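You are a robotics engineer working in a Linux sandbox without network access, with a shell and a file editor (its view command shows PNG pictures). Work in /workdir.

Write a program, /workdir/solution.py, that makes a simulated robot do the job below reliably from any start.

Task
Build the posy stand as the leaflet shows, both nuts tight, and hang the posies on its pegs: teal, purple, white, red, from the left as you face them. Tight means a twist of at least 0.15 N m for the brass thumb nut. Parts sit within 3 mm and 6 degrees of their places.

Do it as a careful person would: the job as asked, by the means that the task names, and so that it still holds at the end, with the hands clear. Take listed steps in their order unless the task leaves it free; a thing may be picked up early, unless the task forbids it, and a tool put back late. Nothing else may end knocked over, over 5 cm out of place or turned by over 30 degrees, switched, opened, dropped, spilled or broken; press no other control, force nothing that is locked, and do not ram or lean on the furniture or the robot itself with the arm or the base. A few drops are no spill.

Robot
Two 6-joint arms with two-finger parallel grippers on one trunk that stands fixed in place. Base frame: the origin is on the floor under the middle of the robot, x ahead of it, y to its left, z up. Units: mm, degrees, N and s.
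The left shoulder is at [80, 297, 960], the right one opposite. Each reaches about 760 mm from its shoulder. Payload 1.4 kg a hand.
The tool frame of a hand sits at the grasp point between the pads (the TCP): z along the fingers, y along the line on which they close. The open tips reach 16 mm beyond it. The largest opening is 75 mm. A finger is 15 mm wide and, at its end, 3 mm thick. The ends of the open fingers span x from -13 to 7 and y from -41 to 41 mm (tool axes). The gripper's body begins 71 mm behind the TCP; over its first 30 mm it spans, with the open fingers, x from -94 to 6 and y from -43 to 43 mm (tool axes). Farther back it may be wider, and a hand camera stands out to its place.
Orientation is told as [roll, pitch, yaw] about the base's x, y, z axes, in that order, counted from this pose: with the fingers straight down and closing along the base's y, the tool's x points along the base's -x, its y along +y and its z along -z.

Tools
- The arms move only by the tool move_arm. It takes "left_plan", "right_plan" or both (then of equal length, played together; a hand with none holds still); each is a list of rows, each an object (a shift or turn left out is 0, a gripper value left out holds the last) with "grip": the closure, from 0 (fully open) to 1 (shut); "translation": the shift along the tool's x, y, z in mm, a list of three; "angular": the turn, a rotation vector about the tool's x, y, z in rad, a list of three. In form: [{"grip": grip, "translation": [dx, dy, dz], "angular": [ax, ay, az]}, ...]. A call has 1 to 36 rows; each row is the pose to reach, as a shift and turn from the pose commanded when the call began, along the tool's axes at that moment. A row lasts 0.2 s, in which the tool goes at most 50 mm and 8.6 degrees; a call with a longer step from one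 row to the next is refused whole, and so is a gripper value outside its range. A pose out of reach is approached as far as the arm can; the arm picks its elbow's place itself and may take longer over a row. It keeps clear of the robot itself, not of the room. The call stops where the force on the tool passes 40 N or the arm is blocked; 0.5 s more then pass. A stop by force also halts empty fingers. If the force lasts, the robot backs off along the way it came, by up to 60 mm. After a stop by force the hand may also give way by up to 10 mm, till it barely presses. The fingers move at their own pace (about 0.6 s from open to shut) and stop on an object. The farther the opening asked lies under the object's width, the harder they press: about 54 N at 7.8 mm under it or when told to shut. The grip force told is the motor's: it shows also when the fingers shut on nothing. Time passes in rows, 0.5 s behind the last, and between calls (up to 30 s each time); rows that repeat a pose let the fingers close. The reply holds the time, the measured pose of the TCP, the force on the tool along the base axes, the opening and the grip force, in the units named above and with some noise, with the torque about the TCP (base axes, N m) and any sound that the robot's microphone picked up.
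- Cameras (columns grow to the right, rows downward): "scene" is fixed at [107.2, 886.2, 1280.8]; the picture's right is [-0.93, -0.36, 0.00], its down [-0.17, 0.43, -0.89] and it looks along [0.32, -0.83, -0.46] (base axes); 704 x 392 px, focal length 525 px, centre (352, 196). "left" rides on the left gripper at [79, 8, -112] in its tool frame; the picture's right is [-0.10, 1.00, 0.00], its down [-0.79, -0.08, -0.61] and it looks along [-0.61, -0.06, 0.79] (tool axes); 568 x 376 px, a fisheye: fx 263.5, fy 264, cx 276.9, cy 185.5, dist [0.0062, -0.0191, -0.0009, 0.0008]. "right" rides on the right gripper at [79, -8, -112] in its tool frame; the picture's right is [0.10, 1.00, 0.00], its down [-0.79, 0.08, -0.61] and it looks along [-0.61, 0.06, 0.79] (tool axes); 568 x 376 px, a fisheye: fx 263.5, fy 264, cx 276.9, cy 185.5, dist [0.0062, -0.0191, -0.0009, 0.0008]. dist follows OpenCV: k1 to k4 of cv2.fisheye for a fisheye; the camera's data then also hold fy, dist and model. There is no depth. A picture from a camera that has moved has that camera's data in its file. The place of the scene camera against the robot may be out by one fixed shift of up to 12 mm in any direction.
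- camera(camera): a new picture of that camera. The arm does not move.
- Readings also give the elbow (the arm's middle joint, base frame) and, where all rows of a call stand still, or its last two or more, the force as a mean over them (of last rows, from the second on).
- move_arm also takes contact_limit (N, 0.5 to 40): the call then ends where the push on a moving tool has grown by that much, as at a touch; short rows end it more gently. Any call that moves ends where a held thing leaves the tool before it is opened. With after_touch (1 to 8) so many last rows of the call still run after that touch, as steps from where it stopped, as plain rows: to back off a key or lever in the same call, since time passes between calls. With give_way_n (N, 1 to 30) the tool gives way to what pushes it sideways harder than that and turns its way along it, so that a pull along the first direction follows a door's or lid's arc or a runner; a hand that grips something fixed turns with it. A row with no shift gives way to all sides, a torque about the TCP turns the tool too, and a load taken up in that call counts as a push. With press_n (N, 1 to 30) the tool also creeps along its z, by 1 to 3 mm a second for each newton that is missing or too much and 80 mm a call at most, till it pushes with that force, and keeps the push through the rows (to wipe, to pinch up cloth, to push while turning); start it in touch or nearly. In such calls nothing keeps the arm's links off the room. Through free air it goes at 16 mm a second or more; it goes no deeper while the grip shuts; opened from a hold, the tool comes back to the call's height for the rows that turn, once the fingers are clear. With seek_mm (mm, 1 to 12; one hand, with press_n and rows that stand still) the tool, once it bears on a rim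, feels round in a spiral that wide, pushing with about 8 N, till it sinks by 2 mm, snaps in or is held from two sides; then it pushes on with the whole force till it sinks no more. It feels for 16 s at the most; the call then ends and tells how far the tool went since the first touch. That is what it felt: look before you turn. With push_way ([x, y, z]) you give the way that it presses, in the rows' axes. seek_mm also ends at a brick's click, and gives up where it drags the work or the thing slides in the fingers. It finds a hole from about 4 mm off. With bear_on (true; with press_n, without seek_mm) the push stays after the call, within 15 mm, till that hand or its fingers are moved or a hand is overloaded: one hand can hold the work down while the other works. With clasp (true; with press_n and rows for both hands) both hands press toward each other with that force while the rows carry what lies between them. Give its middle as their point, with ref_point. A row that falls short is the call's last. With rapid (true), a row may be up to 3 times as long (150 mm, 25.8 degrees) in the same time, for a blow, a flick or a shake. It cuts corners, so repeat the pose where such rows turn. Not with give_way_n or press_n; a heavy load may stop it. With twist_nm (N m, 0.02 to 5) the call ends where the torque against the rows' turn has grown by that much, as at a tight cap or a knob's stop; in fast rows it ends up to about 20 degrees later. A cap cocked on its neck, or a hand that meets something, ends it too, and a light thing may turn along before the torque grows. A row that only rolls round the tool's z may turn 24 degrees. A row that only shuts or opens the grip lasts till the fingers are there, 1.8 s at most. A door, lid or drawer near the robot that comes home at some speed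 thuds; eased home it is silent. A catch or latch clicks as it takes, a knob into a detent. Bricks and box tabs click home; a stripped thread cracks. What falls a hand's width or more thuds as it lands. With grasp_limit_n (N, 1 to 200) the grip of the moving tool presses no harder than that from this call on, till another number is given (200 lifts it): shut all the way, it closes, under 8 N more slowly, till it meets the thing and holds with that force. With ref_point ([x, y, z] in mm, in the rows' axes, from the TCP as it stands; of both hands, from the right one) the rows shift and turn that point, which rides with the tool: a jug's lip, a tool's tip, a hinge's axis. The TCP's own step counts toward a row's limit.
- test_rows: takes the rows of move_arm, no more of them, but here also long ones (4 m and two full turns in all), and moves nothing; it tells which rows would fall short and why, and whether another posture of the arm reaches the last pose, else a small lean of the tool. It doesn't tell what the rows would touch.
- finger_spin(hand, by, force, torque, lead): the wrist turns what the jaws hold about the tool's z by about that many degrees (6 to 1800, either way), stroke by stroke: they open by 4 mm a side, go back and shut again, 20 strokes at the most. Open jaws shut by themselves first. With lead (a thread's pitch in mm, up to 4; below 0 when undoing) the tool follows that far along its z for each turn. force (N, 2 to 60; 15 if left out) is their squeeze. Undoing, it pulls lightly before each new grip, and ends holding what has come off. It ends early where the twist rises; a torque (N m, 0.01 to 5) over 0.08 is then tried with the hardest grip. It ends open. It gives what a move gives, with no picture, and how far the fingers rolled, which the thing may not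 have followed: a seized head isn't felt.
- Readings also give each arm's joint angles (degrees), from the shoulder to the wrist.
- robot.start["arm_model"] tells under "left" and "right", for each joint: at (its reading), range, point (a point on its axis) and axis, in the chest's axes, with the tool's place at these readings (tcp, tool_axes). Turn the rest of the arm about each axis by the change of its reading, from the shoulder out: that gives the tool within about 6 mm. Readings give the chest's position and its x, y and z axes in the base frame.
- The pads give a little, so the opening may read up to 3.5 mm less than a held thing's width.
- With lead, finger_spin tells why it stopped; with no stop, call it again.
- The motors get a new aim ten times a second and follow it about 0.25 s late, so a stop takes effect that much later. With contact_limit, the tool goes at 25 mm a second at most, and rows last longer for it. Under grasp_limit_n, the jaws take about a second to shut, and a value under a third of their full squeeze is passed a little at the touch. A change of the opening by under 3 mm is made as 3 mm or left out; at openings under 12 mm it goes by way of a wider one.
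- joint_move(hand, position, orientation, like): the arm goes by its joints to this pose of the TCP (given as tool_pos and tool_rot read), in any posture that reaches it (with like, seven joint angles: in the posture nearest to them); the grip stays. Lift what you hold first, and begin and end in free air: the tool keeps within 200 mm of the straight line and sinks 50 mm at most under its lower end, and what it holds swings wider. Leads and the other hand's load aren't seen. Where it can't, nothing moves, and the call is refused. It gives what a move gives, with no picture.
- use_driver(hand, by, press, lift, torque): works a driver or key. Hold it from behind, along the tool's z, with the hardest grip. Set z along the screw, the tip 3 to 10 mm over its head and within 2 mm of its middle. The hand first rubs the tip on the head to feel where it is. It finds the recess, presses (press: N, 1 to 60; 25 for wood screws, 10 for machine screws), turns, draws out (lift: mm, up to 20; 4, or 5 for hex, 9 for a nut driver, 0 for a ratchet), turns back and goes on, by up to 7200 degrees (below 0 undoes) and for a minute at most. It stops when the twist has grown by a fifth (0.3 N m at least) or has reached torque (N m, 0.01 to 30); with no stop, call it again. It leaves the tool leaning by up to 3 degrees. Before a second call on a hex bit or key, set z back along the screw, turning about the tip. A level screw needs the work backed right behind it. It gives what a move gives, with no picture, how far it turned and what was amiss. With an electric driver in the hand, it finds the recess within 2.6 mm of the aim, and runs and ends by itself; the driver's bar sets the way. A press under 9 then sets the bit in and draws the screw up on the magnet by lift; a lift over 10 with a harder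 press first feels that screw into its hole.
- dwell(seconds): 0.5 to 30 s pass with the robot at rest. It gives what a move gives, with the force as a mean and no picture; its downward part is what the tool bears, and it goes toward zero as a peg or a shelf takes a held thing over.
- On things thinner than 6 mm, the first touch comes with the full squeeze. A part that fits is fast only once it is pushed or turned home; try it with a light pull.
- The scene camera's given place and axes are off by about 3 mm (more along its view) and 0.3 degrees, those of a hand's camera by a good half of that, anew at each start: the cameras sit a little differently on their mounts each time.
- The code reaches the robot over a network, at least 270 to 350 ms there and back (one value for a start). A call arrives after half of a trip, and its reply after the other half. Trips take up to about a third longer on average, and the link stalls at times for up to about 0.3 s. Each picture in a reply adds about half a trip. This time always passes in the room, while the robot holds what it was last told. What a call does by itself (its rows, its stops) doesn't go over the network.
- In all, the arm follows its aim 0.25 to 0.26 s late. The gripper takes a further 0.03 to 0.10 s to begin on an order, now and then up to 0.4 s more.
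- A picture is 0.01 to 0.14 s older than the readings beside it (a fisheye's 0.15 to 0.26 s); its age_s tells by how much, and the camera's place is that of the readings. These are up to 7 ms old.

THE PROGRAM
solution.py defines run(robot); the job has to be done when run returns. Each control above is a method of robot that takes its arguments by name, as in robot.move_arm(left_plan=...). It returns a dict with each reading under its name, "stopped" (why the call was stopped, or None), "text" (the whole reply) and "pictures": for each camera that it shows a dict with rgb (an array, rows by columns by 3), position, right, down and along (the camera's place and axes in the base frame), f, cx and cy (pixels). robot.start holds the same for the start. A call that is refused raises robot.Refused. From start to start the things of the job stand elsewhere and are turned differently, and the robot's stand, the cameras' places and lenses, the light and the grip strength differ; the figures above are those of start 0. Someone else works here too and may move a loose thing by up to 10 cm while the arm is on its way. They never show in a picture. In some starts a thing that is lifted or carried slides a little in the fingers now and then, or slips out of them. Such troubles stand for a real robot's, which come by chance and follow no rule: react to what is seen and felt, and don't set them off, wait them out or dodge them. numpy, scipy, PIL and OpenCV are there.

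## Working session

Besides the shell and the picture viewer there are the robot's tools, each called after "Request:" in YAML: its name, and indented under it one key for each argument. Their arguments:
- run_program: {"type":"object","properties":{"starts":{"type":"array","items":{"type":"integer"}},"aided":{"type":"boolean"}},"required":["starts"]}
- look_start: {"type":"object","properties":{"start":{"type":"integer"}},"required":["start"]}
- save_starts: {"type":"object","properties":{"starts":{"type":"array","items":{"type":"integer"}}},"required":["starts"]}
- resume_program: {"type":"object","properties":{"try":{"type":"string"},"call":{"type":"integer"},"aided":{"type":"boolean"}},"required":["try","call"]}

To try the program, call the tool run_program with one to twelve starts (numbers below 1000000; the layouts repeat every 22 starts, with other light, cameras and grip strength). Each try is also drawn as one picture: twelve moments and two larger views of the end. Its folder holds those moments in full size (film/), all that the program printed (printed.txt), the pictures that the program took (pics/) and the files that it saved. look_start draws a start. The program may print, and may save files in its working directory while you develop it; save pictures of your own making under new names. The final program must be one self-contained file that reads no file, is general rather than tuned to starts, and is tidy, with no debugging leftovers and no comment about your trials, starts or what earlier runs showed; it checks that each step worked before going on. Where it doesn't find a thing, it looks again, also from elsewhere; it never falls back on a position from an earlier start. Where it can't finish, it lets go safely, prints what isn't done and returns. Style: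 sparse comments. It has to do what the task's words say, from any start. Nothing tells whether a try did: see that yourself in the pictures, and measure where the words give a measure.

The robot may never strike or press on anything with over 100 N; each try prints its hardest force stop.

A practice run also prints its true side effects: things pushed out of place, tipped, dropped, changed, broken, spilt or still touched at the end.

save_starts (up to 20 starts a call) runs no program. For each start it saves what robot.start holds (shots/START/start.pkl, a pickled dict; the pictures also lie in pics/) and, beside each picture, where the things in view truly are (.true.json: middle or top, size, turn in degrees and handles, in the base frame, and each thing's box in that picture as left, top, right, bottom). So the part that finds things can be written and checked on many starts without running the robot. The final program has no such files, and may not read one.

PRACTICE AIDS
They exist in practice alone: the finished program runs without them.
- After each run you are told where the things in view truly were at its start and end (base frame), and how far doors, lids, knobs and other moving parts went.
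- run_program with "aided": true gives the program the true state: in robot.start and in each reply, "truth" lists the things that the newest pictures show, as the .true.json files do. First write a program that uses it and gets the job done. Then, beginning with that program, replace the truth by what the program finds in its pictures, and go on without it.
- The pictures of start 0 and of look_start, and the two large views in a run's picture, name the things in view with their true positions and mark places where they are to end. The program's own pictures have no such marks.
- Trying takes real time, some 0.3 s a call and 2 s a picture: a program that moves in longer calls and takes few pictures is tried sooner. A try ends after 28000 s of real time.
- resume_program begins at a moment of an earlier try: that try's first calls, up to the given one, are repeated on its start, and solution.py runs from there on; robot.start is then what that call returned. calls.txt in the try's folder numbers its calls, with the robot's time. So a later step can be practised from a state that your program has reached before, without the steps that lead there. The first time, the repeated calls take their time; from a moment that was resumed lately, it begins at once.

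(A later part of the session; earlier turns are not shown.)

```bash
cd /workdir/dev; cat src/f_motion.py src/e_search.py
```

```text
# Motion

PEDESTAL, TRUNK = box((-300, -700, 0), (158, 700, 893)), box((-300, -700, 0), (125, 700, 1300))
SHAKE = np.outer([1, -0.85, 0.7, -0.55, 0.4, -0.25, 0.1, 0], [0.5, 0.6, -0.8, 0.8, 0.8, 0.8]) * DEG


class Setback(Exception):
    """A step went wrong in a way that a fresh attempt may mend."""


class DeadEnd(Exception):
    """The job can't be finished."""


def eased(path, tools, mm, degrees):
    """Spreads a path of joint angles over rows, starting and ending gently."""
    distance, angle = gap(tools[:-1], tools[1:])
    cost = np.max([distance / mm, angle / degrees, np.abs(np.diff(path, axis=0)).max(1) / DEG / degrees], 0)
    length = np.r_[0, np.cumsum(cost + 1e-9)]
    t = np.linspace(0, 1, int(1.5 * length[-1]) + 3)[1:]
    return np.stack([np.interp(t * t * (3 - 2 * t) * length[-1], length, joint) for joint in path.T], 1)


def through(*points):
    legs = [np.linspace(a, b, 2 + int(np.abs(b - a).max() / (2 * DEG)))[1:] for a, b in zip(points, points[1:])]
    return np.vstack([points[0]] + legs)


class Rig:
    """Moves the arms on the estimate and keeps them off the things."""

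    def __init__(self, robot):
        self.robot, self.world = robot, World(robot.start)
        self.rng = np.random.default_rng(1)
        self.walls, self.mishaps = [PEDESTAL, TRUNK], []

    def obstacles(self, arm, skip=()):
        out, base = [(np.eye(4), b) for b in self.walls], self.world.base
        for part in self.world.parts:
            if part.known and part not in skip and not (arm and part.rides_on(arm)):
                T, doubt = part.pose, 30 * (part.rides_on(base) and not base.known)
                out += [(T, b + [[-doubt], [doubt]]) for b in part.kind.boxes]
        return out

    def body(self, arm, q, opening, load=None):
        """Points with radii that cover the arm, and its load, at each of these joint angles."""
        frames = arm.frames(q)
        hand = np.vstack([PALM, finger(-1, opening), finger(1, opening)] + ([] if load is None else [load]))
        balls = np.stack([carry(frames[int(b[0])], b[1:4]) for b in BALLS[4:]], -2)
        return (np.concatenate([balls, carry(frames[6], hand)], -2),
                np.r_[BALLS[4:, 4], np.full(len(PALM), 3), np.zeros(len(hand) - len(PALM))])

    def apart(self, points, radii, arm, q):
        """Clearance of such points from an arm at the joint angles q."""
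        frames = arm.frames(q)
        balls = np.array([carry(frames[int(b[0])], b[1:4]) for b in BALLS])
        hand = carry(inv(frames[6]), points)
        gaps = [norm(points - ball, axis=-1) - r for ball, r in zip(balls, BALLS[:, 4])]
        wide = arm.opening / 2 + np.array([9, 25])
        gaps += [box_distance(hand, box((-30, -wide[0], -15), (7, wide[0], 16))),
                 box_distance(hand, box((-62, -wide[1], -68), (7, wide[1], -15))),
                 box_distance(hand, box((-94, -48, -101), (7, 48, -61)))]
        return (np.min(gaps, 0) - radii).min(-1)

    def clearance(self, arm, q, opening=None, load=None, obstacles=None, alone=False):
        points, radii = self.body(arm, q, arm.opening if opening is None else opening, load)
        other = self.world.other(arm)
        least = np.inf if alone else self.apart(points, radii, other, other.q) - 14
        # The robot keeps clear of itself by its readings, not by where the hand truly is.
        least = np.minimum(least, box_distance(carry(arm.chain.tool(q), PALM), PEDESTAL).min(-1) - 8)
        # The elbow and forearm stay high above everything but the other arm.
        points, radii = points[..., 5:, :], radii[5:]
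        least = np.minimum(least, (points[..., 2] - TABLE - radii).min(-1) + 2)
        low, high = (points - radii[:, None]).min(1) - 35, (points + radii[:, None]).max(1) + 35
        for T, bounds in self.obstacles(arm) if obstacles is None else obstacles:
            middle, half = carry(T, bounds.mean(0)), np.abs(T[:3, :3]) @ np.ptp(bounds, axis=0) / 2
            near = ((middle + half > low) & (middle - half < high)).all(1)
            if near.any():
                gaps = box_distance((points[near] - place(T)) @ T[:3, :3], bounds) - radii
                least[near] = np.minimum(least[near], gaps.min(1))
        return least

    def load_of(self, arm):
        return carry(arm.held.offset, arm.held.kind.cloud) if arm.held else None

    def route(self, arm, goal):
        """Bends the straight path in joint space until it is free. Gives it and the clearance that it lacks."""
        load, obstacles, rng = self.load_of(arm), self.obstacles(arm), self.rng
        ends = self.clearance(arm, np.array([arm.q, goal]), None, load, obstacles)

        def rated(stops):
            path = through(*stops)
            points = place(arm.chain.tool(path))
            near = [norm(points - points[i], axis=1) + 200 * norm(path - path[i], axis=1) for i in (0, -1)]
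            wanted = np.minimum(22, np.minimum(ends[0] + 0.1 * near[0], ends[1] + 0.1 * near[1]) - 1.5)
            clear = self.clearance(arm, path, None, load, obstacles)
            lack = np.maximum(wanted - clear, 0)
            return SimpleNamespace(stops=stops, path=path, lack=lack.max(), cost=lack @ lack + 2 * len(path),
                                   free=np.all(clear > np.minimum(0.4 * wanted, wanted - 1)))

        best = now = straight = rated(arm.q + np.outer([0, 0.15, 0.4, 0.6, 0.85, 1], goal - arm.q))
        for attempt in range(600):
            if best.free and best.lack <= attempt / 25:
                return best.path, best.lack
            now = straight if attempt % 120 == 0 else now
            first, last = np.sort(rng.integers(1, 5, 2))
            stops, size = now.stops.copy(), rng.uniform(0.1, 1) * min(1.5, 0.3 + now.lack / 25)
            step = size * (rng.normal(0, 55, 3) + (-35, 0, 35))
            turn = nudge(size * rng.normal(0, 1, 6) * scatter(0, 14))
            stops[first:last + 1], room = arm.chain.solve(pose(p=step) @ arm.chain.tool(stops[first:last + 1]) @ turn)
            if room.min() > -15:
                stops[1:-1] = np.clip(stops[1:-1], Chain.LOW + DEG, Chain.HIGH - DEG)
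                now = min(now, rated(stops), key=lambda r: r.cost)
                best = min(best, now, key=lambda r: (not r.free, r.cost))
        raise Setback("no free way for the %s arm" % arm.name)

    def note(self, reply, driven):
        for arm in self.world.arms:
            arm.follow(arm.reading(reply), arm is driven)
            arm.opening, arm.twist = reply[arm.name + "_gripper_width"], reply[arm.name + "_ft_torque"][2]

    def play(self, arm, path, grips=None, **options):
        """Commands these joint angles, one a row."""
        for first in range(0, len(path), 36):
            tools = arm.chain.tool(np.array(path[first:first + 36]))
            rows = [{"translation": d[:3].tolist(), "angular": d[3:].tolist()} for d in nudge_of(inv(arm.aim) @ tools)]
            for row, grip in zip(rows, grips[first:] if grips else ()):
                row["grip"] = grip
            try:
                reply = self.robot.move_arm(**{arm.name + "_plan": rows}, **options)
            except self.robot.Refused as refusal:
                raise Setback(refusal)
            self.note(reply, None if grips else arm)
            trouble = reply["stopped"] or self.fell_short(arm, reply)
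            arm.aim = arm.reading(reply) if trouble else tools[-1]
            for holder in self.world.arms:
                if holder.held and not grips and holder.opening < holder.held.kind.width - 6:
                    part, holder.held = holder.held, None
                    part.lose()
                    raise Setback("the %s slipped out" % part.name)
            if trouble:
                self.mishaps.append((arm, arm.pose))
                raise Setback(trouble)

    def fell_short(self, arm, reply):
        """Tells of a row that wasn't reached, and then makes the measured pose the commanded one."""
        if "out of reach" not in reply["text"]:
            return None
        with suppress(self.robot.Refused):
            self.robot.joint_move(hand=arm.name, position=reply[arm.name + "_tool_pos"],
                                  orientation=reply[arm.name + "_tool_rot"], like=reply[arm.name + "_joint angles"])
        return "the %s arm fell short" % arm.name

    def command(self, arm):
        return arm.chain.solve(arm.aim)[0]

    def lead(self, arm, q, push=None):
        """How far the soft joints are commanded past q to bear the load and to push (point, force)."""
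        frames, part = arm.frames(q), arm.held
        loads = [push] if push else []
        if part:
            loads.append((carry(frames[6] @ part.offset, part.kind.middle), part.kind.weight * Z))
        return arm.bias + sum(arm.chain.torques(frames, *load) for load in loads) / Chain.STIFFNESS

    def follow(self, arm, path, mm, degrees, push=None, shake=0.0):
        """Runs along a path that starts where the arm is. A fading shake at its end frees the joints."""
        start, end = self.command(arm) - arm.q, self.lead(arm, path[-1], push)
        length = np.r_[0, np.cumsum(norm(np.diff(path, axis=0), axis=1) + 1e-6)]
        path = path + start + np.outer(length / length[-1], end - start)
        rows = eased(path, arm.chain.tool(path), mm, degrees)
        self.play(arm, np.vstack([rows, rows[-1] + shake * SHAKE if shake else rows[-1:]]))

    def reach(self, arm, T):
        q, room = arm.joints(T)
        if room.min() < -1:
            raise Setback("out of the %s arm's reach" % arm.name)
        return q

    def travel(self, arm, T):
        path, lack = self.route(arm, self.reach(arm, T))
        self.follow(arm, path, *np.array((26, 4.5) if arm.held else (36, 5.5)) / (1 + lack / 10))

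    def curve(self, arm, tools, mm, degrees, push=None, shake=0.0):
        """Runs through tool poses, the first of which is about where the tool is."""
        self.follow(arm, np.vstack([arm.q, self.reach(arm, tools)[1:]]), mm, degrees, push, shake)

    def line(self, arm, T, mm=14.0, push=None, shake=0.0):
        self.follow(arm, self.reach(arm, blend(arm.pose, T, np.linspace(0, 1, 12))), mm, 3, push, shake)

    def settle(self, arm, T, within, point=(0, 0, 0), tries=4):
        """Brings this point of the tool, in free air, to where it is at the pose T."""
        for _ in range(tries):
            self.line(arm, T, 10, shake=1.0)
            lag = np.clip(self.reach(arm, T) - arm.q, -1.5 * DEG, 1.5 * DEG)
            arm.bias += lag * (0.25 + 0.5 * ramp(np.abs(lag), 0.3 * DEG, 0.9 * DEG))
            if norm((carry(T, point) - carry(arm.pose, point)) * (1, 1, 0.6)) < within:
                return True
        return False

    @contextmanager
    def close_work(self, arm):
        """After a setback in here, the hand backs out straight to where it began."""
        start = arm.pose
        try:
            yield
        except Setback:
            self.mishaps.append((arm, arm.pose))
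            if not arm.held:
                self.grip(arm, 45)
            self.line(arm, start, 6)
            raise

    def grip(self, arm, opening, limit=200):
        closure = float(np.clip(1 - opening / 75, 0, 1))
        self.play(arm, [self.command(arm)] * 2, [closure] * 2, grasp_limit_n=limit)

    def picture(self, arm):
        return self.robot.camera(camera=arm.name)["pictures"][arm.name]

    def look(self, arm):
        view, base = self.world.view(arm, self.picture(arm)), self.world.base
        seen = self.world.observe(view, arm)
        outcomes = [seen.get(part) for part in self.world.frame()]
        base.misses = 0 if True in outcomes else base.misses + (False in outcomes)
        if base.misses > 3:
            base.lose()
            raise Setback("the base isn't where it was")
        return view, seen

    def park(self, arm):
        T = hand_pose((270, 390 * arm.side, 1010), 20 * arm.side, -10)
        if gap(arm.pose, T)[0] > 30:
            self.travel(arm, T)

    def viewpoint(self, arm, target, prefer, distance=(150, 230), avoid=(), skip=()):
        """A tool pose from which the camera sees the target; prefer rates the directions toward the camera."""
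        count, rng, other = 3000, self.rng, self.world.other(arm)
        toward = np.arctan2(*(target - arm.chain.root)[1::-1]) / DEG
        R = hand_pose((0, 0, 0), toward + rng.uniform(-70, 70, count), rng.uniform(-80, 10, count),
                      rng.uniform(-35, 35, count))
        side, up = rng.uniform(-0.65, 0.65, count), rng.uniform(0.1, 0.5, count)
        ray = unit(np.c_[np.tan(side), -np.tan(up), np.ones(count)])
        far = rng.uniform(*distance, count)
        seen_at = carry(arm.camera.offset, ray * far[:, None])
        tools = pose(p=target - np.einsum("nij,nj->ni", R[:, :3, :3], seen_at)) @ R
        q, room = arm.joints(tools)
        eyes = carry(tools, place(arm.camera.offset))
        merit = (prefer(unit(eyes - target)) - far / 400 + np.minimum(room, 12) / 30
                 - ramp(np.hypot(0.55 * side, up), 0.36, 0.22) - 0.08 * norm(q - arm.q, axis=1))
        order = [i for i in np.argsort(-merit) if room[i] > 3][:240]
        obstacles, hiding = self.obstacles(arm), self.obstacles(arm, skip)
        for first in range(0, len(order), 30):
            chosen = np.array(order[first:first + 30])
            free = self.clearance(arm, q[chosen], None, self.load_of(arm), obstacles) > 22
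            for busy in avoid:
                free &= self.apart(*self.body(arm, q[chosen], arm.opening), other, busy) > 36
            sight = target + (eyes[chosen] - target)[:, None] * np.linspace(0.2, 1, 12)[:, None]
            free &= self.apart(sight, 0, other, avoid[-1] if len(avoid) else other.q) > 4
            for T, bounds in hiding:
                free &= ~crosses(carry(inv(T), sight[:, 0]), carry(inv(T), sight[:, -1]), bounds, 3)
            if free.any():
                return tools[chosen[free][0]]
        return None


# Finding things afresh

CELL, AREA = 3.0, box((150, -450), (780, 520))


@lru_cache(None)
def template(kind, yaw):
    """Weights on the table's grid: positive on the part's wood or brass, negative around it."""
    reach = int(np.abs(kind.boxes).max() / CELL) + 9
    ticks = np.arange(-reach, reach + 1) * CELL
    p = carry(spin(Z, -yaw), grid(ticks, ticks, [0]))[:, :2]
    away = np.min([box_distance(p, b[:, :2]) for b in kind.boxes], 0)
    core, band = np.min([box_distance(p, b[:, :2]) for b in kind.solids], 0) < -2, (away > 7) & (away < 19)
    if kind is POSY:
        ring = np.hypot(p[:, 0] - RING, p[:, 1])
        core = (box_distance(p, box((12, -4), (40, 4))) < 0) | (np.abs(ring - RING_RADIUS) < 2)
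        band = (band & (p[:, 0] > 10)) | (ring < 6)
    return (core / core.sum() - band / band.sum()).reshape(len(ticks), -1).astype(np.float32)


def candidates(view, camera, kind, count=8):
    """Poses on the table at which the picture, seen from above, looks like the part."""
    margin = np.abs(kind.boxes).max() + 25
    xs, ys = (np.arange(lo - margin, hi + margin, CELL) for lo, hi in AREA.T)
    cells = grid(xs, ys, [TABLE + 13]).reshape(len(xs), len(ys), 3)
    points = carry(inv(camera), cells)
    red, green, wood = np.moveaxis(sample(np.dstack([view.rgb[..., :2], view.wood]), view.project(points)), -1, 0)
    seen = view.shows(points) & (camera[2, 3] - TABLE > 0.35 * norm(points, axis=-1))
    if kind in (POST, RAIL) and (seen & (wood < 0.2)).any():
        pale = ramp(red / np.median(red[seen & (wood < 0.2)] + 1), 0.9, 1.4)
        wood = wood * (0.5 + 0.5 * (pale if kind is POST else 1 - pale))
    if kind is POSY:
        wood = wood * ramp(green / (red + 1), 0.45, 0.6)
    wood = np.where(seen, wood, 0.3).astype(np.float32)
    yaws = {"nut": [0], "base": range(0, 180, 4), "rail": range(0, 180, 3),
            "post": range(0, 360, 4), "posy": range(0, 360, 8)}[kind.name]
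    merits = np.array([cv2.filter2D(wood, -1, template(kind, yaw)) for yaw in yaws])
    best = np.where(box_distance(cells[..., :2], AREA) < 0, merits.max(0), 0)
    for _ in range(count):
        i, j = np.unravel_index(best.argmax(), best.shape)
        if best[i, j] < 0.3:
            return
        T = shift(xs[i], ys[j], TABLE + kind.rest) @ spin(Z, yaws[merits[:, i, j].argmax()])
        yield T
        taken = 0.6 * np.abs(kind.boxes).max((0, 1))[:2] * [[-1], [1]]
        best[box_distance(carry(inv(T), cells)[..., :2], taken) < 14] = 0


def rests(kind, astray):
    """The ways in which a part may lie, in the frame of its usual one."""
    turns = spin(Z, (0, 180) if kind in (POST, RAIL) else [0])
    if astray and kind is RAIL:
        turns = np.vstack([turns @ spin(X, roll) for roll in (0, -90, 180)])
    if astray and kind is NUT:
        turns = np.vstack([spin(X, (0, 180)), shift(z=4) @ spin(Z, range(0, 360, 45)) @ spin(X, 90)])
    return pose(p=kind.middle) @ turns @ pose(p=-kind.middle)


def alike(kind, A, B):
    """Whether two poses show the part lying the same way."""
    axes = {NUT: [2], RAIL: [0, 2]}.get(kind, [0])
    return np.all((A[:3, axes] * B[:3, axes]).sum(0) > 0.85)


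def merit(view, kind, edge):
    """How surely a fit shows this kind of part: it must be near, and match all along and, unless burnt out, in hue."""
    if not edge or edge.weight.sum() < 18:
        return 0.0
    uv = view.project(carry(edge.pose, kind.core)[None])
    r, g, b = np.median(sample(view.rgb, uv)[0], 0)
    hue, far = (r - g) / max(r - b, 1), norm(carry(edge.pose, kind.centre)) - 450 - kind.length
    off_hue = max(hue - kind.hues[1], (kind.hues[0] - hue) * (sample(view.burnt, uv).mean() < 0.3), 0)
    return min(edge.match, edge.weakest + 0.3, edge.firm + 0.35, edge.share) - 2 * off_hue - max(far, 0) / 500


def tones(view, T, points, others=()):
    points = carry(T, points)
    seen = view.shows(points)
    for other, U in others:
        seen &= ~crosses(carry(inv(U), points), place(inv(U)), other.solids[0], 1)
    return sample(view.rgb, view.project(points[None]))[0][seen] if seen.mean() > 0.6 else None


def label_side(view, T, others):
    """+1 where the base's -y face bears the label, -1 where the other does, 0 where it can't be told."""
    eye = place(inv(T))
    side = -np.sign(eye[1])
    middle, ends = (tones(view, T, grid(xs, [-45 * side], (12, 15, 18)), others)
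                    for xs in (np.arange(-36, 37, 4), (-110, -100, -90, -80, 80, 90, 100, 110)))
    if middle is None or ends is None or abs(eye[1]) - 45 < 0.3 * norm(eye):
        return 0
    contrast = np.percentile(middle[:, 2], 70) / np.percentile(ends[:, 2], 70)
    return side if contrast > 1.8 else -side if contrast < 1.4 else 0


def posy_colour(view, T):
    rgb = tones(view, T, grid(np.arange(-62, -22, 2), np.arange(-12, 13, 2), [6]))
    if rgb is None:
        return None
    r, g, b = rgb.T + 8
    shares = {"red": np.mean((r > 1.7 * g) & (g < 1.25 * b)), "purple": np.mean((b > 1.25 * g) & (r > 0.98 * g)),
              "teal": np.mean((g > 1.18 * r) & (b > 1.12 * r) & (b < 1.15 * g))}
    colour = max(shares, key=shares.get)
    if shares[colour] > 0.25:
        return colour
    return "white" if shares[colour] < 0.15 and g.std() > 0.15 * g.mean() and np.mean(r > 1.25 * b) < 0.25 else None


class World:
    """The arms and the parts, kept up to date from pictures."""

    def __init__(self, start):
        self.state, self.rng = Filter(), np.random.default_rng(0)
        self.left, self.right = self.arms = [Arm(self.state, *a, start) for a in (("left", 1), ("right", -1))]
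        self.base, self.rail = Part(self.state, BASE, "base"), Part(self.state, RAIL, "rail")
        self.posts = [Part(self.state, POST, "post") for _ in range(2)]
        self.nuts = [Part(self.state, NUT, "nut") for _ in range(2)]
        self.posies = [Part(self.state, POSY, colour) for colour in COLOURS]
        self.parts = [self.base, self.rail] + self.posts + self.posies + self.nuts

    def other(self, arm):
        return self.right if arm is self.left else self.left

    def view(self, arm, picture):
        view, to_camera = View(picture), inv(arm.camera.pose)
        for owner in self.arms:
            hand, rest = owner.pieces()
            for cloud in hand + (rest[-6:-4] if owner is arm else rest):
                view.block(carry(to_camera, cloud))
        return view

    def around(self, arm, parts):
        to_camera = inv(arm.camera.pose)
        return [(p.kind, to_camera @ p.pose) for p in self.parts if p.known and p not in parts]

    def accept(self, arm, part, edge):
        # Errors of the models and the lens limit what one picture can tell.
        floor = np.diag(scatter(0.08 + 4e-4 * norm(place(edge.pose)), 0.06) ** 2)
        soften = inv(np.eye(6) + edge.info @ floor)
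        self.state.learn(arm.camera, part, edge.pose, soften @ edge.info, soften @ edge.pull)

    def measure(self, view, arm, parts, strict=False):
        """For each part: True where it is seen, False where it should show but doesn't, else None."""
        poses, prior = self.state.doubt(arm.camera, parts)
        edges = fit(view, [(p.kind, T) for p, T in zip(parts, poses)], prior, self.around(arm, parts), self.rng)
        shown = {p: e for p, e in zip(parts, edges) if e and e.weight.sum() > 8}
        agreed = sum(e.weight.sum() * (e.match - 0.65) for e in shown.values()) > 0
        seen = dict.fromkeys(parts)
        for part, edge in shown.items():
            good = merit(view, part.kind, edge) > 0.78 if strict else agreed and edge.good
            seen[part] = True if good else False if edge.share > 0.5 else None
            if good:
                self.accept(arm, part, edge)
        return seen

    def recognise(self, view, camera, kind, T, astray, around):
        """Fits each way in which the part may lie at T. Gives the best fit, its merit and its lead over the others."""
        ray = place(camera) - carry(T, kind.centre)
        ray, starts = ray / ray[2], T @ rests(kind, astray)
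        spread = np.diag(scatter((6, 6, 8), (2, 2, 4)))
        if astray:
            degrees = (10, 10, 12) if kind.length < 200 else 4
            spread = np.c_[np.diag(scatter((5, 5, 4), degrees)), np.r_[8 * ray, 0, 0, 0]]
            on_base = carry(inv(self.base.pose), carry(T, kind.centre) + BASE_TOP * ray)
            if self.base.known and box_distance(on_base[:2], BASE.solids[0][:, :2]) < kind.length / 3:
                starts = np.vstack([pose(p=height * ray) @ starts for height in (0, BASE_TOP / 2, BASE_TOP)])
        roots = [level(kind, start) @ spread for start in starts]
        fits = [fit(view, [(kind, inv(camera) @ start)], root @ root.T, around, self.rng)[0]
                for start, root in zip(starts, roots)]
        best = max(fits, key=partial(merit, view, kind))
        rivals = [e.match for e in fits if best and e and not alike(kind, e.pose, best.pose)]
        return best, merit(view, kind, best), best and best.match - max(rivals, default=0)

    def search(self, view, arm, parts):
        """Looks for these parts of one kind, and takes up or makes sure of those that it finds."""
        kind, wanted, camera = parts[0].kind, list(parts), arm.camera.pose
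        astray, bar = any(p.astray for p in parts), 0.78 - min(0.1, 0.004 * max(p.searches for p in parts))
        only = astray and sum(not p.sure for p in self.posies) == 1
        view = view.without([(k, U) for k, U in self.around(arm, parts) if k.length >= kind.length])
        for T in [*(lying(kind, p.pose) for p in parts if p.astray), *candidates(view, camera, kind)]:
            around = [(k, U) for k, U in self.around(arm, wanted) if not (astray and k is BASE)]
            best, worth, lead = self.recognise(view, camera, kind, T, astray, around)
            side = worth > bar and (label_side(view, best.pose, around) if kind is BASE else 1)
            if side < 0:
                best, = fit(view, [(kind, best.pose @ spin(Z, 180))], np.diag(scatter(0.6, 0.3) ** 2), around, self.rng)
            if not side or not best:
                continue
            T, colour = camera @ best.pose, kind is POSY and posy_colour(view, best.pose)
            centre = carry(T, kind.centre)
            there = [p for p in self.parts
                     if p.kind is kind and p.known and norm(carry(p.pose, kind.centre) - centre) < 18]
            for part in there or [p for p in wanted if not p.known]:
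                if part in wanted and (kind is not POSY or colour == part.name or (not colour and only)):
                    if not there or not alike(kind, T, part.pose):
                        part.take_up(T)
                        part.seen_from = place(camera)
                        self.accept(arm, part, best)
                    part.sure = lead > 0.04 and unit(part.seen_from - centre) @ unit(place(camera) - centre) < 0.975
                    wanted.remove(part)
                    break
            if not wanted:
                return

    def frame(self):
        """The base and the wooden parts that are built on it."""
        return [self.base] + [p for p in [self.rail] + self.posts if p.rides_on(self.base)]

    def relocate(self, view, arm):
        """Looks round its last place for the base together with what is built on it."""
        base, frame, last = self.base, self.frame(), self.base.pose
        guesses = last @ nudge(self.rng.normal(0, 1, (8, 6)) * scatter((30, 30, 0), (0, 0, 8)))
        for T in [*guesses, *candidates(view, arm.camera.pose, BASE, 3)]:
            base.lay(T @ spin(Z, 180 * (T[:, 0] @ last[:, 0] < 0)), 25, 7)
            poses, prior = self.state.doubt(arm.camera, frame)
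            edges = fit(view, [(p.kind, U) for p, U in zip(frame, poses)], prior, [], self.rng)
            shown = [e for e in edges if e and e.share > 0.25]
            if len(shown) > 1 and shown[0] is edges[0] and all(e.match > 0.75 and e.firm > 0.3 for e in shown):
                base.lay(arm.camera.pose @ edges[0].pose, 5, 2)
                base.sure = True
                return
        base.lay(last, 40, 30)
        base.known = False

    def observe(self, view, arm):
        """Updates all known parts and looks for the others. Gives the outcome for each."""
        if not self.base.known and len(self.frame()) > 1:
            self.relocate(view, arm)
        known = [p for p in self.parts if p.known and (self.base.known or not p.rides_on(self.base))]
        seen = self.measure(view, arm, known) if known else {}
        for part in [p for p in known if seen[p] is False]:
            seen.update(self.measure(view, arm, [part], not any(seen.values())))
            if seen[part] is False and not part.sure:
                part.lose()
                del seen[part]
        if any(seen.values()) or False not in seen.values():
            for kind in (RAIL, BASE, POST, POSY, NUT):
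                missing = [p for p in self.parts if p.kind is kind and not p.sure]
                if missing:
                    self.search(view, arm, missing)
            for part in [p for p in self.parts if not p.known]:
                part.odds *= 1 - 0.8 * self.coverage(view, arm)
        return seen

    def coverage(self, view, arm):
        """How well the picture shows each place on the table and its surroundings."""
        camera = arm.camera.pose
        around = Part.PLACES[:, None] + grid((-55, 0, 55), (-55, 0, 55), [0])
        rays = place(camera) - Part.PLACES
        return (view.shows(carry(inv(camera), around)).all(1) * ramp(unit(rays)[:, 2], 0.45, 0.8)
                * ramp(norm(rays, axis=1), 520, 380))
```

```bash
cd /workdir/dev; cat src/d_filter.py; cat harness.py; cat launch.sh u1.py lg.sh
```

```text
# Estimation

class Filter:
    def __init__(self):
        self.x, self.P = np.zeros(0), np.zeros((0, 0))

    def add(self, deviation, mean=0.0):
        block = slice(len(self.x), len(self.x) + len(deviation))
        self.x, self.P = np.pad(self.x, (0, len(deviation))), np.pad(self.P, (0, len(deviation)))
        self.x[block], self.P[block, block] = mean, np.diag(np.square(deviation))
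        return block

    def loosen(self, block, deviation, keep=1.0):
        self.x[block] *= keep
        self.P[block] *= keep
        self.P[:, block] *= keep
        root = np.diag(deviation) if np.ndim(deviation) == 1 else deviation
        self.P[block, block] += root @ root.T

    def between(self, a, b):
        """b's pose in the frame of a (None: the world), and its slope in b's frame."""
        A, slope_a = a.locate() if a else (np.eye(4), 0)
        B, slope_b = b.locate()
        return inv(A) @ B, twists(inv(B)) @ (slope_b - slope_a)

    def doubt(self, a, bodies):
        """The bodies' poses in the frame of a, and their joint covariance."""
        poses, slopes = zip(*(self.between(a, b) for b in bodies))
        H = np.vstack(slopes)
        return poses, H @ self.P @ H.T + np.diag(np.tile(scatter(0.15, 0.05) ** 2, len(bodies)))

    def learn(self, a, b, T, info, pull):
        start = self.x.copy()
        for _ in range(2):
            now, H = self.between(a, b)
            gain = self.P @ H.T @ inv(np.eye(6) + info @ H @ self.P @ H.T)
            self.x = start + gain @ (pull + info @ (H @ (self.x - start) - nudge_of(inv(T) @ now)))
        self.P -= gain @ info @ H @ self.P
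        self.P = (self.P + self.P.T) / 2


class Body:
    """A pose in the filter, riding on a parent (None: the world)."""

    def __init__(self, state, parent, local, deviation):
        self.state, self.parent, self.local = state, parent, local
        self.block = state.add(deviation)

    def locate(self):
        T, H = self.parent.locate() if self.parent else (np.eye(4), np.zeros((6, len(self.state.x))))
        T = T @ self.offset
        H[:, self.block] += twists(T)
        return T, H

    @property
    def pose(self):
        return (self.parent.pose if self.parent else np.eye(4)) @ self.offset

    @property
    def offset(self):
        return self.local @ nudge(self.state.x[self.block])

    def reset(self, parent, local, deviation):
        self.parent, self.local = parent, local
        self.state.loosen(self.block, deviation, keep=0.0)

    def loosen(self, deviation):
        self.state.loosen(self.block, deviation)

    def rides_on(self, other):
        return self.parent is other or (isinstance(self.parent, Body) and self.parent.rides_on(other))


class Part(Body):
    """A part is known once a look has shown it, and sure once a second look agrees.

    Until then its odds tell for each of the PLACES how likely it is to lie there.
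    One that has gone astray may lie on any side, or on something else.
    """
    PLACES = grid(np.arange(200, 750, 30), np.arange(-390, 460, 30), [TABLE])

    def __init__(self, state, kind, name):
        super().__init__(state, None, np.eye(4), np.ones(6))
        self.kind, self.name, self.known, self.sure, self.astray = kind, name, False, False, False
        self.odds, self.misses, self.searches = np.ones(len(self.PLACES)), 0, 0
        self.seen_from, self.lay_as = None, np.eye(4)

    def near(self, point, radius):
        return np.exp(-0.5 * (norm(self.PLACES[:, :2] - point[:2], axis=1) / radius) ** 2)

    def lose(self):
        if self.sure:
            self.odds = 0.01 + self.near(carry(self.pose, self.kind.centre), 80)
            self.astray, self.misses, self.searches = self.kind is not BASE, 0, 0
        self.lay(self.pose, 40, 30)
        self.known = self.sure = False

    def lay(self, T, mm, degrees):
        """Starts afresh from a place on the table."""
        height, tilt = (0.8, 2.0) if self.kind is POSY else (0.15, 0.1)
        self.reset(None, lying(self.kind, T), scatter((mm, mm, height), (tilt, tilt, degrees)))
        self.known = True

    def take_up(self, T):
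        if self.astray:
            self.reset(None, T, scatter(15, 10))
            self.known = True
        else:
            self.lay(T, 40, 15)


def upset(kind, T):
    return kind in (RAIL, NUT) and T[2, 2] < 0.75


def level(kind, T):
    """Maps motions about the part's centre, along the axes in which T is given, to its own frame."""
    return twists(pose(T[:3, :3].T, kind.centre))


def lying(kind, T):
    return shift(T[0, 3], T[1, 3], TABLE + kind.rest) @ spin(Z, yaw_of(T))


def camera_pose(picture):
    u, _, v = np.linalg.svd(np.array([picture["right"], picture["down"], picture["along"]]).T)
    return pose(u @ v, picture["position"])


class Arm:
    """Where an arm truly is: its readings, corrected by the calibration in the filter."""
    STRAY, BACKLASH = scatter(0.7, 0.13), np.array([0.07, 0.015, 0.015, 0.03, 0.06, 0.06]) * DEG

    def __init__(self, state, name, side, start):
        self.state, self.name, self.side, self.chain = state, name, side, Chain((60, 300 * side, 960))
        self.offsets = state.add(np.array([2, 2, 2, 2.5, 2.5, 2.5]) * DEG, np.array([0, 1.3, 0, 0, 0, 0]) * DEG)
        self.flex = state.add(np.array([1e-3, 0.03, 0.03, 0.25, 0.3, 0.4]) * DEG,
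                              np.array([0, 0.035, 0.01, 0.4, 0.6, 0.3]) * DEG)
        self.stand = state.add(scatter((7, 4, 4), (0.4, 0.7, 0.1)), scatter(0, (0, -1.3, 0)))
        self.stray, self.backlash = state.add(self.STRAY), state.add(self.BACKLASH)
        self.aim = self.reading(start)
        self.q, self.opening, self.held = self.chain.solve(self.aim)[0], start[name + "_gripper_width"], None
        self.bias, self.twist = np.zeros(6), 0.0
        self.camera = Body(state, self, np.eye(4), scatter(1.5, 0.2))

    def reading(self, reply):
        return hand_pose(reply[self.name + "_tool_pos"], *reply[self.name + "_tool_rot"][::-1])

    def follow(self, T, driven):
        q = self.chain.solve(T)[0]
        if driven:
            for block, deviation, keep in ((self.stray, self.STRAY, np.exp(-norm(q - self.q) / 0.6 - 0.015)),
                                           (self.backlash, self.BACKLASH, 0.5)):
                self.state.loosen(block, deviation * np.sqrt(1 - keep ** 2), keep)
        self.q = q

    def frames(self, q, load=None):
        x, root = self.state.x, pose(p=self.chain.root)
        load = self.chain.weights(q.reshape(-1, 6)[-1]) if load is None else load
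        angles = q + x[self.offsets] + x[self.backlash] + x[self.flex] * load
        frames = root @ nudge(x[self.stand]) @ inv(root) @ self.chain.frames(angles)
        frames[6] = frames[6] @ nudge(x[self.stray])
        return frames

    def locate(self):
        load = self.chain.weights(self.q)
        frames, H = self.frames(self.q, load), np.zeros((6, len(self.state.x)))
        H[:, self.offsets] = H[:, self.backlash] = self.chain.screws(frames)
        H[:, self.flex] = H[:, self.offsets] * load
        H[:, self.stand], H[:, self.stray] = twists(pose(p=self.chain.root)), twists(frames[6])
        return frames[6], H

    @property
    def pose(self):
        return self.frames(self.q)[6]

    def joints(self, T):
        """The joint readings at which the tool truly is at T, and the room to the limits."""
        guess = T
        for _ in range(3):
            q = self.chain.solve(guess)[0]
            guess = self.chain.tool(q) @ inv(self.frames(q)[6]) @ T
        q, room = self.chain.solve(guess)
        return q, np.where(norm(place(self.frames(q)[6] - T), axis=-1) < 3, room, -9)

    def room(self, T):
        """A quick guess of that room."""
        x, root = self.state.x, pose(p=self.chain.root)
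        return self.chain.solve(root @ inv(root @ nudge(x[self.stand])) @ T, x[self.offsets])[1]

    def pieces(self):
        """Convex clouds of points that cover the arm."""
        frames = self.frames(self.q)
        hand = [finger(s, self.opening, part) for s in (-1, 1) for part in (FINGER[:4], FINGER[3:])] + [PALM]
        ball = unit(grid(*[(-1, 0, 1)] * 3))
        return ([carry(frames[6], cloud) for cloud in hand],
                [carry(frames[int(b[0])], b[1:4] + b[4] * ball) for b in BALLS])
import sys,os,time,pickle,traceback
import functools
os.environ['OPENBLAS_NUM_THREADS']='1'
import posy
from dv import *
import dv
class Spy:
    def __init__(s,robot,n=0):
        s.r=robot; s.n=n; s.start=robot.start; s.Refused=robot.Refused; s.t=robot.start['t']; s.f=open('log.txt','a'); s.truth=[]
    def log(s,*a): print(f'[{s.n} {s.t:.0f}]',*a,file=s.f,flush=True)
    def __getattr__(s,name):
        def f(**k):
            s.n+=1; r=getattr(s.r,name)(**k); s.t=r.get('t',s.t); s.last=r
            if r.get('truth'): s.truth=r['truth']
            if r.get('stopped'): s.log('STOPPED',r['stopped'])
            if 'sound' in r.get('text','') or 'heard' in r.get('text',''): s.log('SOUND',[l for l in r['text'].split('\n') if 'sound' in l or 'heard' in l])
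            return r
        return f
S=None; J=None; MOT=[]; SB=[]
def log(*a): S.log(*a)
def say(*a): print(f'[{S.n} {S.t:.0f}]',*a,flush=True); S.log(*a)
def short(T): return str(np.r_[place(T),Rotation.from_matrix((T@spin(Y,180))[:3,:3]).as_euler('xyz',degrees=True)].round(1))
def instrument():
    R=posy.Rig; look=R.look; play=R.play
    def look2(self,arm):
        was=[(p.known,p.sure) for p in self.world.parts]; t=time.process_time(); before=pickle.dumps(self.world)
        view,seen=look(self,arm); pic=S.last['pictures'][arm.name]
        os.makedirs('looks',exist_ok=True)
        pickle.dump((before,arm.name,{k:v for k,v in pic.items() if k!='rgb'},cv2.imencode('.png',pic['rgb'])[1]),open(f'looks/{S.n}.pkl','wb'))
        if S.last.get('truth'): json.dump(S.last['truth'],open(f'looks/{S.n}.json','w'))
        log('look',arm.name,' '.join(f"{p.name}{'+' if r else '!'}"+(f'{p.edge.match:.2f}/{p.edge.firm:.2f}' if getattr(p,'edge',0) else '') for p,r in seen.items() if r is not None),f'{time.process_time()-t:.1f}s')
        for p,(k,s) in zip(self.world.parts,was):
            if (p.known,p.sure)!=(k,s):
                c=carry(p.pose,p.kind.middle); tr=[x for x in S.last.get('truth') or [] if (p.name+' posy' if p.kind is POSY else p.name) in x['name']]
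                tr=min(tr,key=lambda x:norm(x['centre']-c),default=None)
                log('  ',p.name,'sure' if p.sure else 'known' if p.known else 'DROPPED',c.round(),'yaw %.0f tilt %.0f'%(yaw_of(p.pose),np.arccos(np.clip(p.pose[2,2],-1,1))/DEG),'| true',tr and (tr['centre'],tr['yaw'],tr['tilt']))
        return view,seen
    def play2(self,arm,path,grips=None,**o):
        q0=arm.q.copy(); c0=self.command(arm)
        try: play(self,arm,path,grips,**o)
        finally:
            MOT.append((S.n,arm.name,q0,c0,np.array(path),arm.q.copy(),arm.held and arm.held.name))
            log('  play',arm.name,len(path),short(arm.pose),'lag',((self.command(arm)-arm.q)/DEG).round(2),'F',S.last.get(arm.name+'_contact_force'),'T',arm.twist,'w',arm.opening)
    R.look=look2; R.play=play2
    fit=posy.fit; measure=posy.World.measure; last=[None]
    def fit2(*a):
        last[0]=fit(*a); return last[0]
    def measure2(self,view,arm,parts,strict=False):
        out=measure(self,view,arm,parts,strict)
        for p,e in zip(parts,last[0]):
            if e: p.edge=posy.SimpleNamespace(match=e.match,firm=e.firm)
        return out
    posy.fit=fit2; posy.World.measure=measure2
    for cls in (posy.Handler,posy.Job):
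        for name,f in list(vars(cls).items()):
            if callable(f) and name not in ('__init__','tightness','graspable','move','spots','in_the_way','make_way','post_costs','lying_parts','walls_and','stud','options','carry_to','post_options','posy_costs','posy_options','nut_options','rail_options','sweep','loose','coming','accessible','next_step','pinch','seize','fetch','make_ready','find','work','empty_hands','sees','unsettle','unfinished','withdraw','mount','let_go','plan') and not isinstance(f,staticmethod):
                def wrap_(f,name):
                    @functools.wraps(f)
                    def g(self,*a,**k):
                        log('>',name,*[x.name if hasattr(x,'name') else x for x in a if hasattr(x,'name') or isinstance(x,(int,float,str))])
                        try: return f(self,*a,**k)
                        except ValueError as e:
                            if not hasattr(e,'told'): e.told=1; say('VALUEERROR',traceback.format_exc())
                            raise
                        except posy.Setback as e:
                            if not hasattr(e,'told'):
                                e.told=1; say('SETBACK in',name,':',e); SB.append(str(e))
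                                if SB.count(str(e))>(6 if 'slipped' in str(e) else 4): raise posy.DeadEnd('dev limit')
                            raise
                    return g
                setattr(cls,name,wrap_(f,name))
def mark(job,tag,quiet=False,**extra):
    r=job.robot; job.robot=None
    pickle.dump((S.n,job,extra),open(f'state_{tag}.pkl','wb')); job.robot=r; quiet or say('MARK',tag)
def begin(robot,state=None):
    global S,J
    instrument(); AFTER(); posy.print=lambda *a:None
    if state:
        n,job,extra=pickle.load(open('/workdir/runs/'+state+'.pkl','rb')); S=Spy(robot,n); job.robot=S; job.extra=extra; upgrade(job)
    else: S=Spy(robot); job=posy.Job(S)
    J=job; return job
def end():
    pickle.dump(MOT,open('motion.pkl','wb')); say('END cpu',round(time.process_time()))
def truth(*names):
    return [(t['name'].split()[-1],t['centre'],t['yaw'],t['tilt']) for t in S.truth if any(n in t['name'] for n in names) and t['centre'][2]>(752 if 'base' in t['name'] else 770)]

def upgrade(job):
    for k,v in dict(slid=0,setbacks=0,mishaps=[],complete=False,turned={n:0 for n in job.world.nuts}).items(): vars(job).setdefault(k,v)
    for a in job.world.arms:
        if not hasattr(a,'backlash'): a.backlash=a.state.add(a.BACKLASH)
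    for p in job.world.parts:
        for k,v in dict(astray=False,misses=0,sure=p.known,searches=0,seen_from=None,lay_as=np.eye(4)).items(): vars(p).setdefault(k,v)
        p.odds=np.pad(p.odds,(0,len(p.PLACES)-len(p.odds)),constant_values=0.01)
def NEAR(job):
    return [(p.name,carry(p.pose,p.kind.cloud).min(0)) for p in job.world.parts if p.sure and not p.astray]
class Until(Exception): pass
def go(robot,state=None,until=None):
    job=begin(robot,state); ns=job.next_step; names=[]
    def next_step():
        step=type(job).next_step(job); name=step[0].__name__
        del job.next_step; mark(job,f'{S.n}',quiet=True); job.next_step=next_step
        log('STEP',name,*[getattr(x,'name',x) for x in step[1:]])
        if name==until: raise Until
        return step
    job.next_step=next_step
    try: job.work(); say('DONE'); job.withdraw()
    except DeadEnd as e: say('FAILED',e,job.unfinished()); job.withdraw()
    except Until: pass
    finally: end()

def inject(p,most,seed):
    """dev only: let the carried part go early in its first travel"""
    rng=np.random.default_rng(seed); left=[most]; count={}
    play=posy.Rig.play; seize=posy.Handler.seize
    def seize2(self,arm,part,G): count[arm.name]=0; return seize(self,arm,part,G)
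    def play3(self,arm,path,grips=None,**o):
        if arm.held and not grips:
            count[arm.name]=count.get(arm.name,9)+1
            if count[arm.name]==2 and len(path)>14 and left[0]>0 and rng.random()<p.get(arm.held.kind.name,0):
                left[0]-=1; k=int(rng.integers(5,min(len(path)-6,30))); part=arm.held
                play(self,arm,path[:k+2],[1.0]*k+[0.45]*2,grasp_limit_n=200); say('INJECT',part.name,'at',place(arm.pose).round())
                self.grip(arm,0)
                if arm.opening<part.kind.width-6:
                    arm.held=None; part.lose(); raise posy.Setback('the %s slipped out'%part.name)
                path=path[k+2:]
        return play(self,arm,path,grips,**o)
    posy.Rig.play=play3; posy.Handler.seize=seize2
def drops(robot,state=None,until=None,p=dict(post=.4,rail=.5,nut=.5,posy=.35),most=7,seed=None):
    import zlib
    global AFTER
    AFTER=lambda: inject(p,most,zlib.crc32(str(robot.start['left_tool_pos']).encode()+robot.start['pictures']['scene']['rgb'].tobytes()) if seed is None else seed)
    go(robot,state,until)
AFTER=lambda:None

def trials(robot,state,methods,N=8):
    rng=np.random.default_rng(0)
    def insert(self,arm,above,point,watchers,within=1.0,press=0.0):
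        part=arm.held; self.unsettle(); self.check_hold(arm,*watchers); res={m:[] for m in methods}
        for k in range(N):
            err=pose(p=np.r_[rng.normal(0,0.4,2),0])
            for m in methods:
                way=carry(spin(Z,yaw_of(self.world.base.pose)+45+90*k),X)
                def at(off,lean,h): T=above(h); return err@pose(p=off*way)@about(carry(T,point),np.cross(Z,way),lean)@T
                try:
                    press,rad,turns,depth=m
                    self.align(arm,lambda:at(0,0,4.5),point,watchers,1.3); x0=(carry(part.pose,point)-carry(above(0),point))
                    if not rad: self.carry_to(arm,at(0,0,-depth),3,press)
                    else:
                        T=at(0,0,-depth)@inv(part.offset); push=(carry(above(0),point),-press*Z)
                        n=6*turns; s_=np.arange(n+1)/n; off=carry(spin(Z,60*np.arange(n+1)),X)*(rad*np.minimum(1-s_,6*s_))[:,None]
                        q=self.reach(arm,pose(p=off)@T); q=q+self.lead(arm,q[-1],push)
                        c=self.command(arm)
                        self.play(arm,np.vstack([np.linspace(c,q[0],6)[1:],q[1:],q[-1:]]))
                except Setback as e: say('skip',e); continue
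                F=S.last.get(arm.name+'_contact_force'); self.unsettle(2); self.check_hold(arm,*watchers)
                d=(carry(part.pose,point)-carry(above(0),point)); res[m].append(float(round(d[2],1))); log('TRIAL',m,k,x0.round(1),d.round(1),F,[(t['centre'],t['yaw'],t['tilt']) for t in S.truth if 'stand base' in t['name']])
                self.line(arm,arm.pose,shake=1.0)
                self.carry_to(arm,above(9),2,shake=1); self.unsettle(3); self.sees(part,arm,*watchers)
        for m in methods: say(m,res[m])
        raise Until
    posy.Job.insert=insert
    go(robot,state)

def replay(robot,run,look,call,cuts):
    """plays a logged path in pieces, with scene pictures"""
    import looks
    job=begin(robot); job.world=looks.load(run,look)[0]
    M=pickle.load(open(f'/workdir/runs/{run}/motion.pkl','rb')); n,name,q0,c0,path,q1,held=[m for m in M if m[0]==call][0]
    arm=getattr(job.world,name); arm.aim=arm.chain.tool(c0); at=0
    def show(k):
        r=robot.camera(camera='scene'); print(k,[(t['centre'],t['yaw'],t['tilt']) for t in r['truth'] if 'stand base' in t['name'] or 'rail' in t['name']])
        cv2.imwrite(f'rp_{k:02d}.png',r['pictures']['scene']['rgb'][:,:,::-1])
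    show(0)
    for k in cuts:
        job.play(arm,path[at:k]); at=k; print(S.last['stopped'],S.last['text']); show(k)

def resync(robot,run,look,call):
    import looks
    job=begin(robot); job.world=looks.load(run,look)[0]
    M=pickle.load(open(f'/workdir/runs/{run}/motion.pkl','rb')); n,name,q0,c0,path,q1,held=[m for m in M if m[0]==call][0]
    arm=getattr(job.world,name); arm.aim=arm.chain.tool(c0)
    rows=lambda p:[{"translation": d[:3].tolist(), "angular": d[3:].tolist()} for d in nudge_of(inv(arm.aim) @ arm.chain.tool(p))]
    r=robot.test_rows(right_plan=rows(path[:36])); print({k:v for k,v in r.items() if k!='truth'})
    job.play(arm,path[:36]); r=S.last; print({k:v for k,v in r.items() if k not in('text','truth') and 'left' not in k})
    try:
        r=robot.joint_move(hand='right',position=r['right_tool_pos'],orientation=r['right_tool_rot'],like=r['right_joint angles']); print(r['text']); arm.aim=arm.reading(S.last)
    except robot.Refused as e: print('refused',e); arm.aim=arm.chain.tool(path[29])
    job.play(arm,path[28::-1]); print('lag',(job.command(arm)-arm.q)/DEG)
    job.play(arm,path[0]+posy.SHAKE); print('lag',(job.command(arm)-arm.q)/DEG)
    r=robot.move_arm(right_plan=[{"translation":[0,0,-10]}],contact_limit=0.5); print(r['stopped'])

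def tease(robot,state):
    posy.STEM_HOLDS=tuple(h for h in posy.STEM_HOLDS if h[2]>-35)
    t=posy.Handler.tease_out
    def pick(self,arm,part,G): raise Until
    posy.Handler.pick=pick
    go(robot,state)

def shove(robot,state,until=None):
    """dev only: shove every loose nut once before going on"""
    ns=posy.Job.next_step; done=[]
    def next_step(job):
        if not done:
            done.append(1)
            for p in job.loose(job.world.nuts)+job.loose(job.world.posies)[:1]:
                for k in range(2):
                    job.find(p); a=carry(p.pose,p.kind.centre); job.tease_out(p); job.find(p); say('SHOVED',p.name,a.round(),carry(p.pose,p.kind.centre).round())
        return ns(job)
    posy.Job.next_step=next_step
    go(robot,state,until)
#!/bin/bash
# launch.sh "args of go"
cd /workdir/dev; python3 build.py; mkdir -p frozen; cp posy.py harness.py dv.py frozen/; rm -rf frozen/__pycache__
cat > /workdir/solution.py <<X
import sys; sys.path.insert(0,'/workdir/dev/frozen')
from harness import *
def run(robot): ${2:-go}(robot$1)
X
from dv import *
import harness,time,posy
np.set_printoptions(precision=1,suppress=True,linewidth=160)
def load(s):
    n,job,_=pickle.load(open(f'/workdir/runs/{s}.pkl','rb')); harness.upgrade(job); return job
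sh=harness.short
if __name__=='__main__':
    job=load('052_start281/state_262'); r=job.world.rail
    for k in range(3):
        t=time.time(); arm,G,T=job.plan_turn(r); print(arm.name,place(T),yaw_of(T),np.arccos(T[2,2])/DEG,time.time()-t)
    job=load('052_start281/state_417'); r=job.world.rail
    for k in range(3):
        t=time.time(); arm,tools,press=job.plan_shove(r); print(arm.name,sh(tools[1]),sh(tools[2]),press,time.time()-t)
    job=load('052_start278/state_295'); 
    for nut in job.world.nuts:
        for k in range(2):
            t=time.time(); arm,G,T=job.plan(nut,job.nut_options(job.stud(1))); print(place(nut.pose),arm.name,sh(nut.pose@G),T is not None and place(T),time.time()-t)
            job.mishaps.append((arm,shift(z=10)@nut.pose@G))
        arm,tools,press=job.plan_shove(nut); print(arm.name,sh(tools[1]),sh(tools[2]),press)
#!/bin/bash
# lg.sh RUN from to [width]
awk -v a=$2 -v b=$3 '{split($1,x,"["); if (x[2]+0>=a && x[2]+0<=b) print}' /workdir/runs/$1/log.txt | cut -c1-${4:-170}
```

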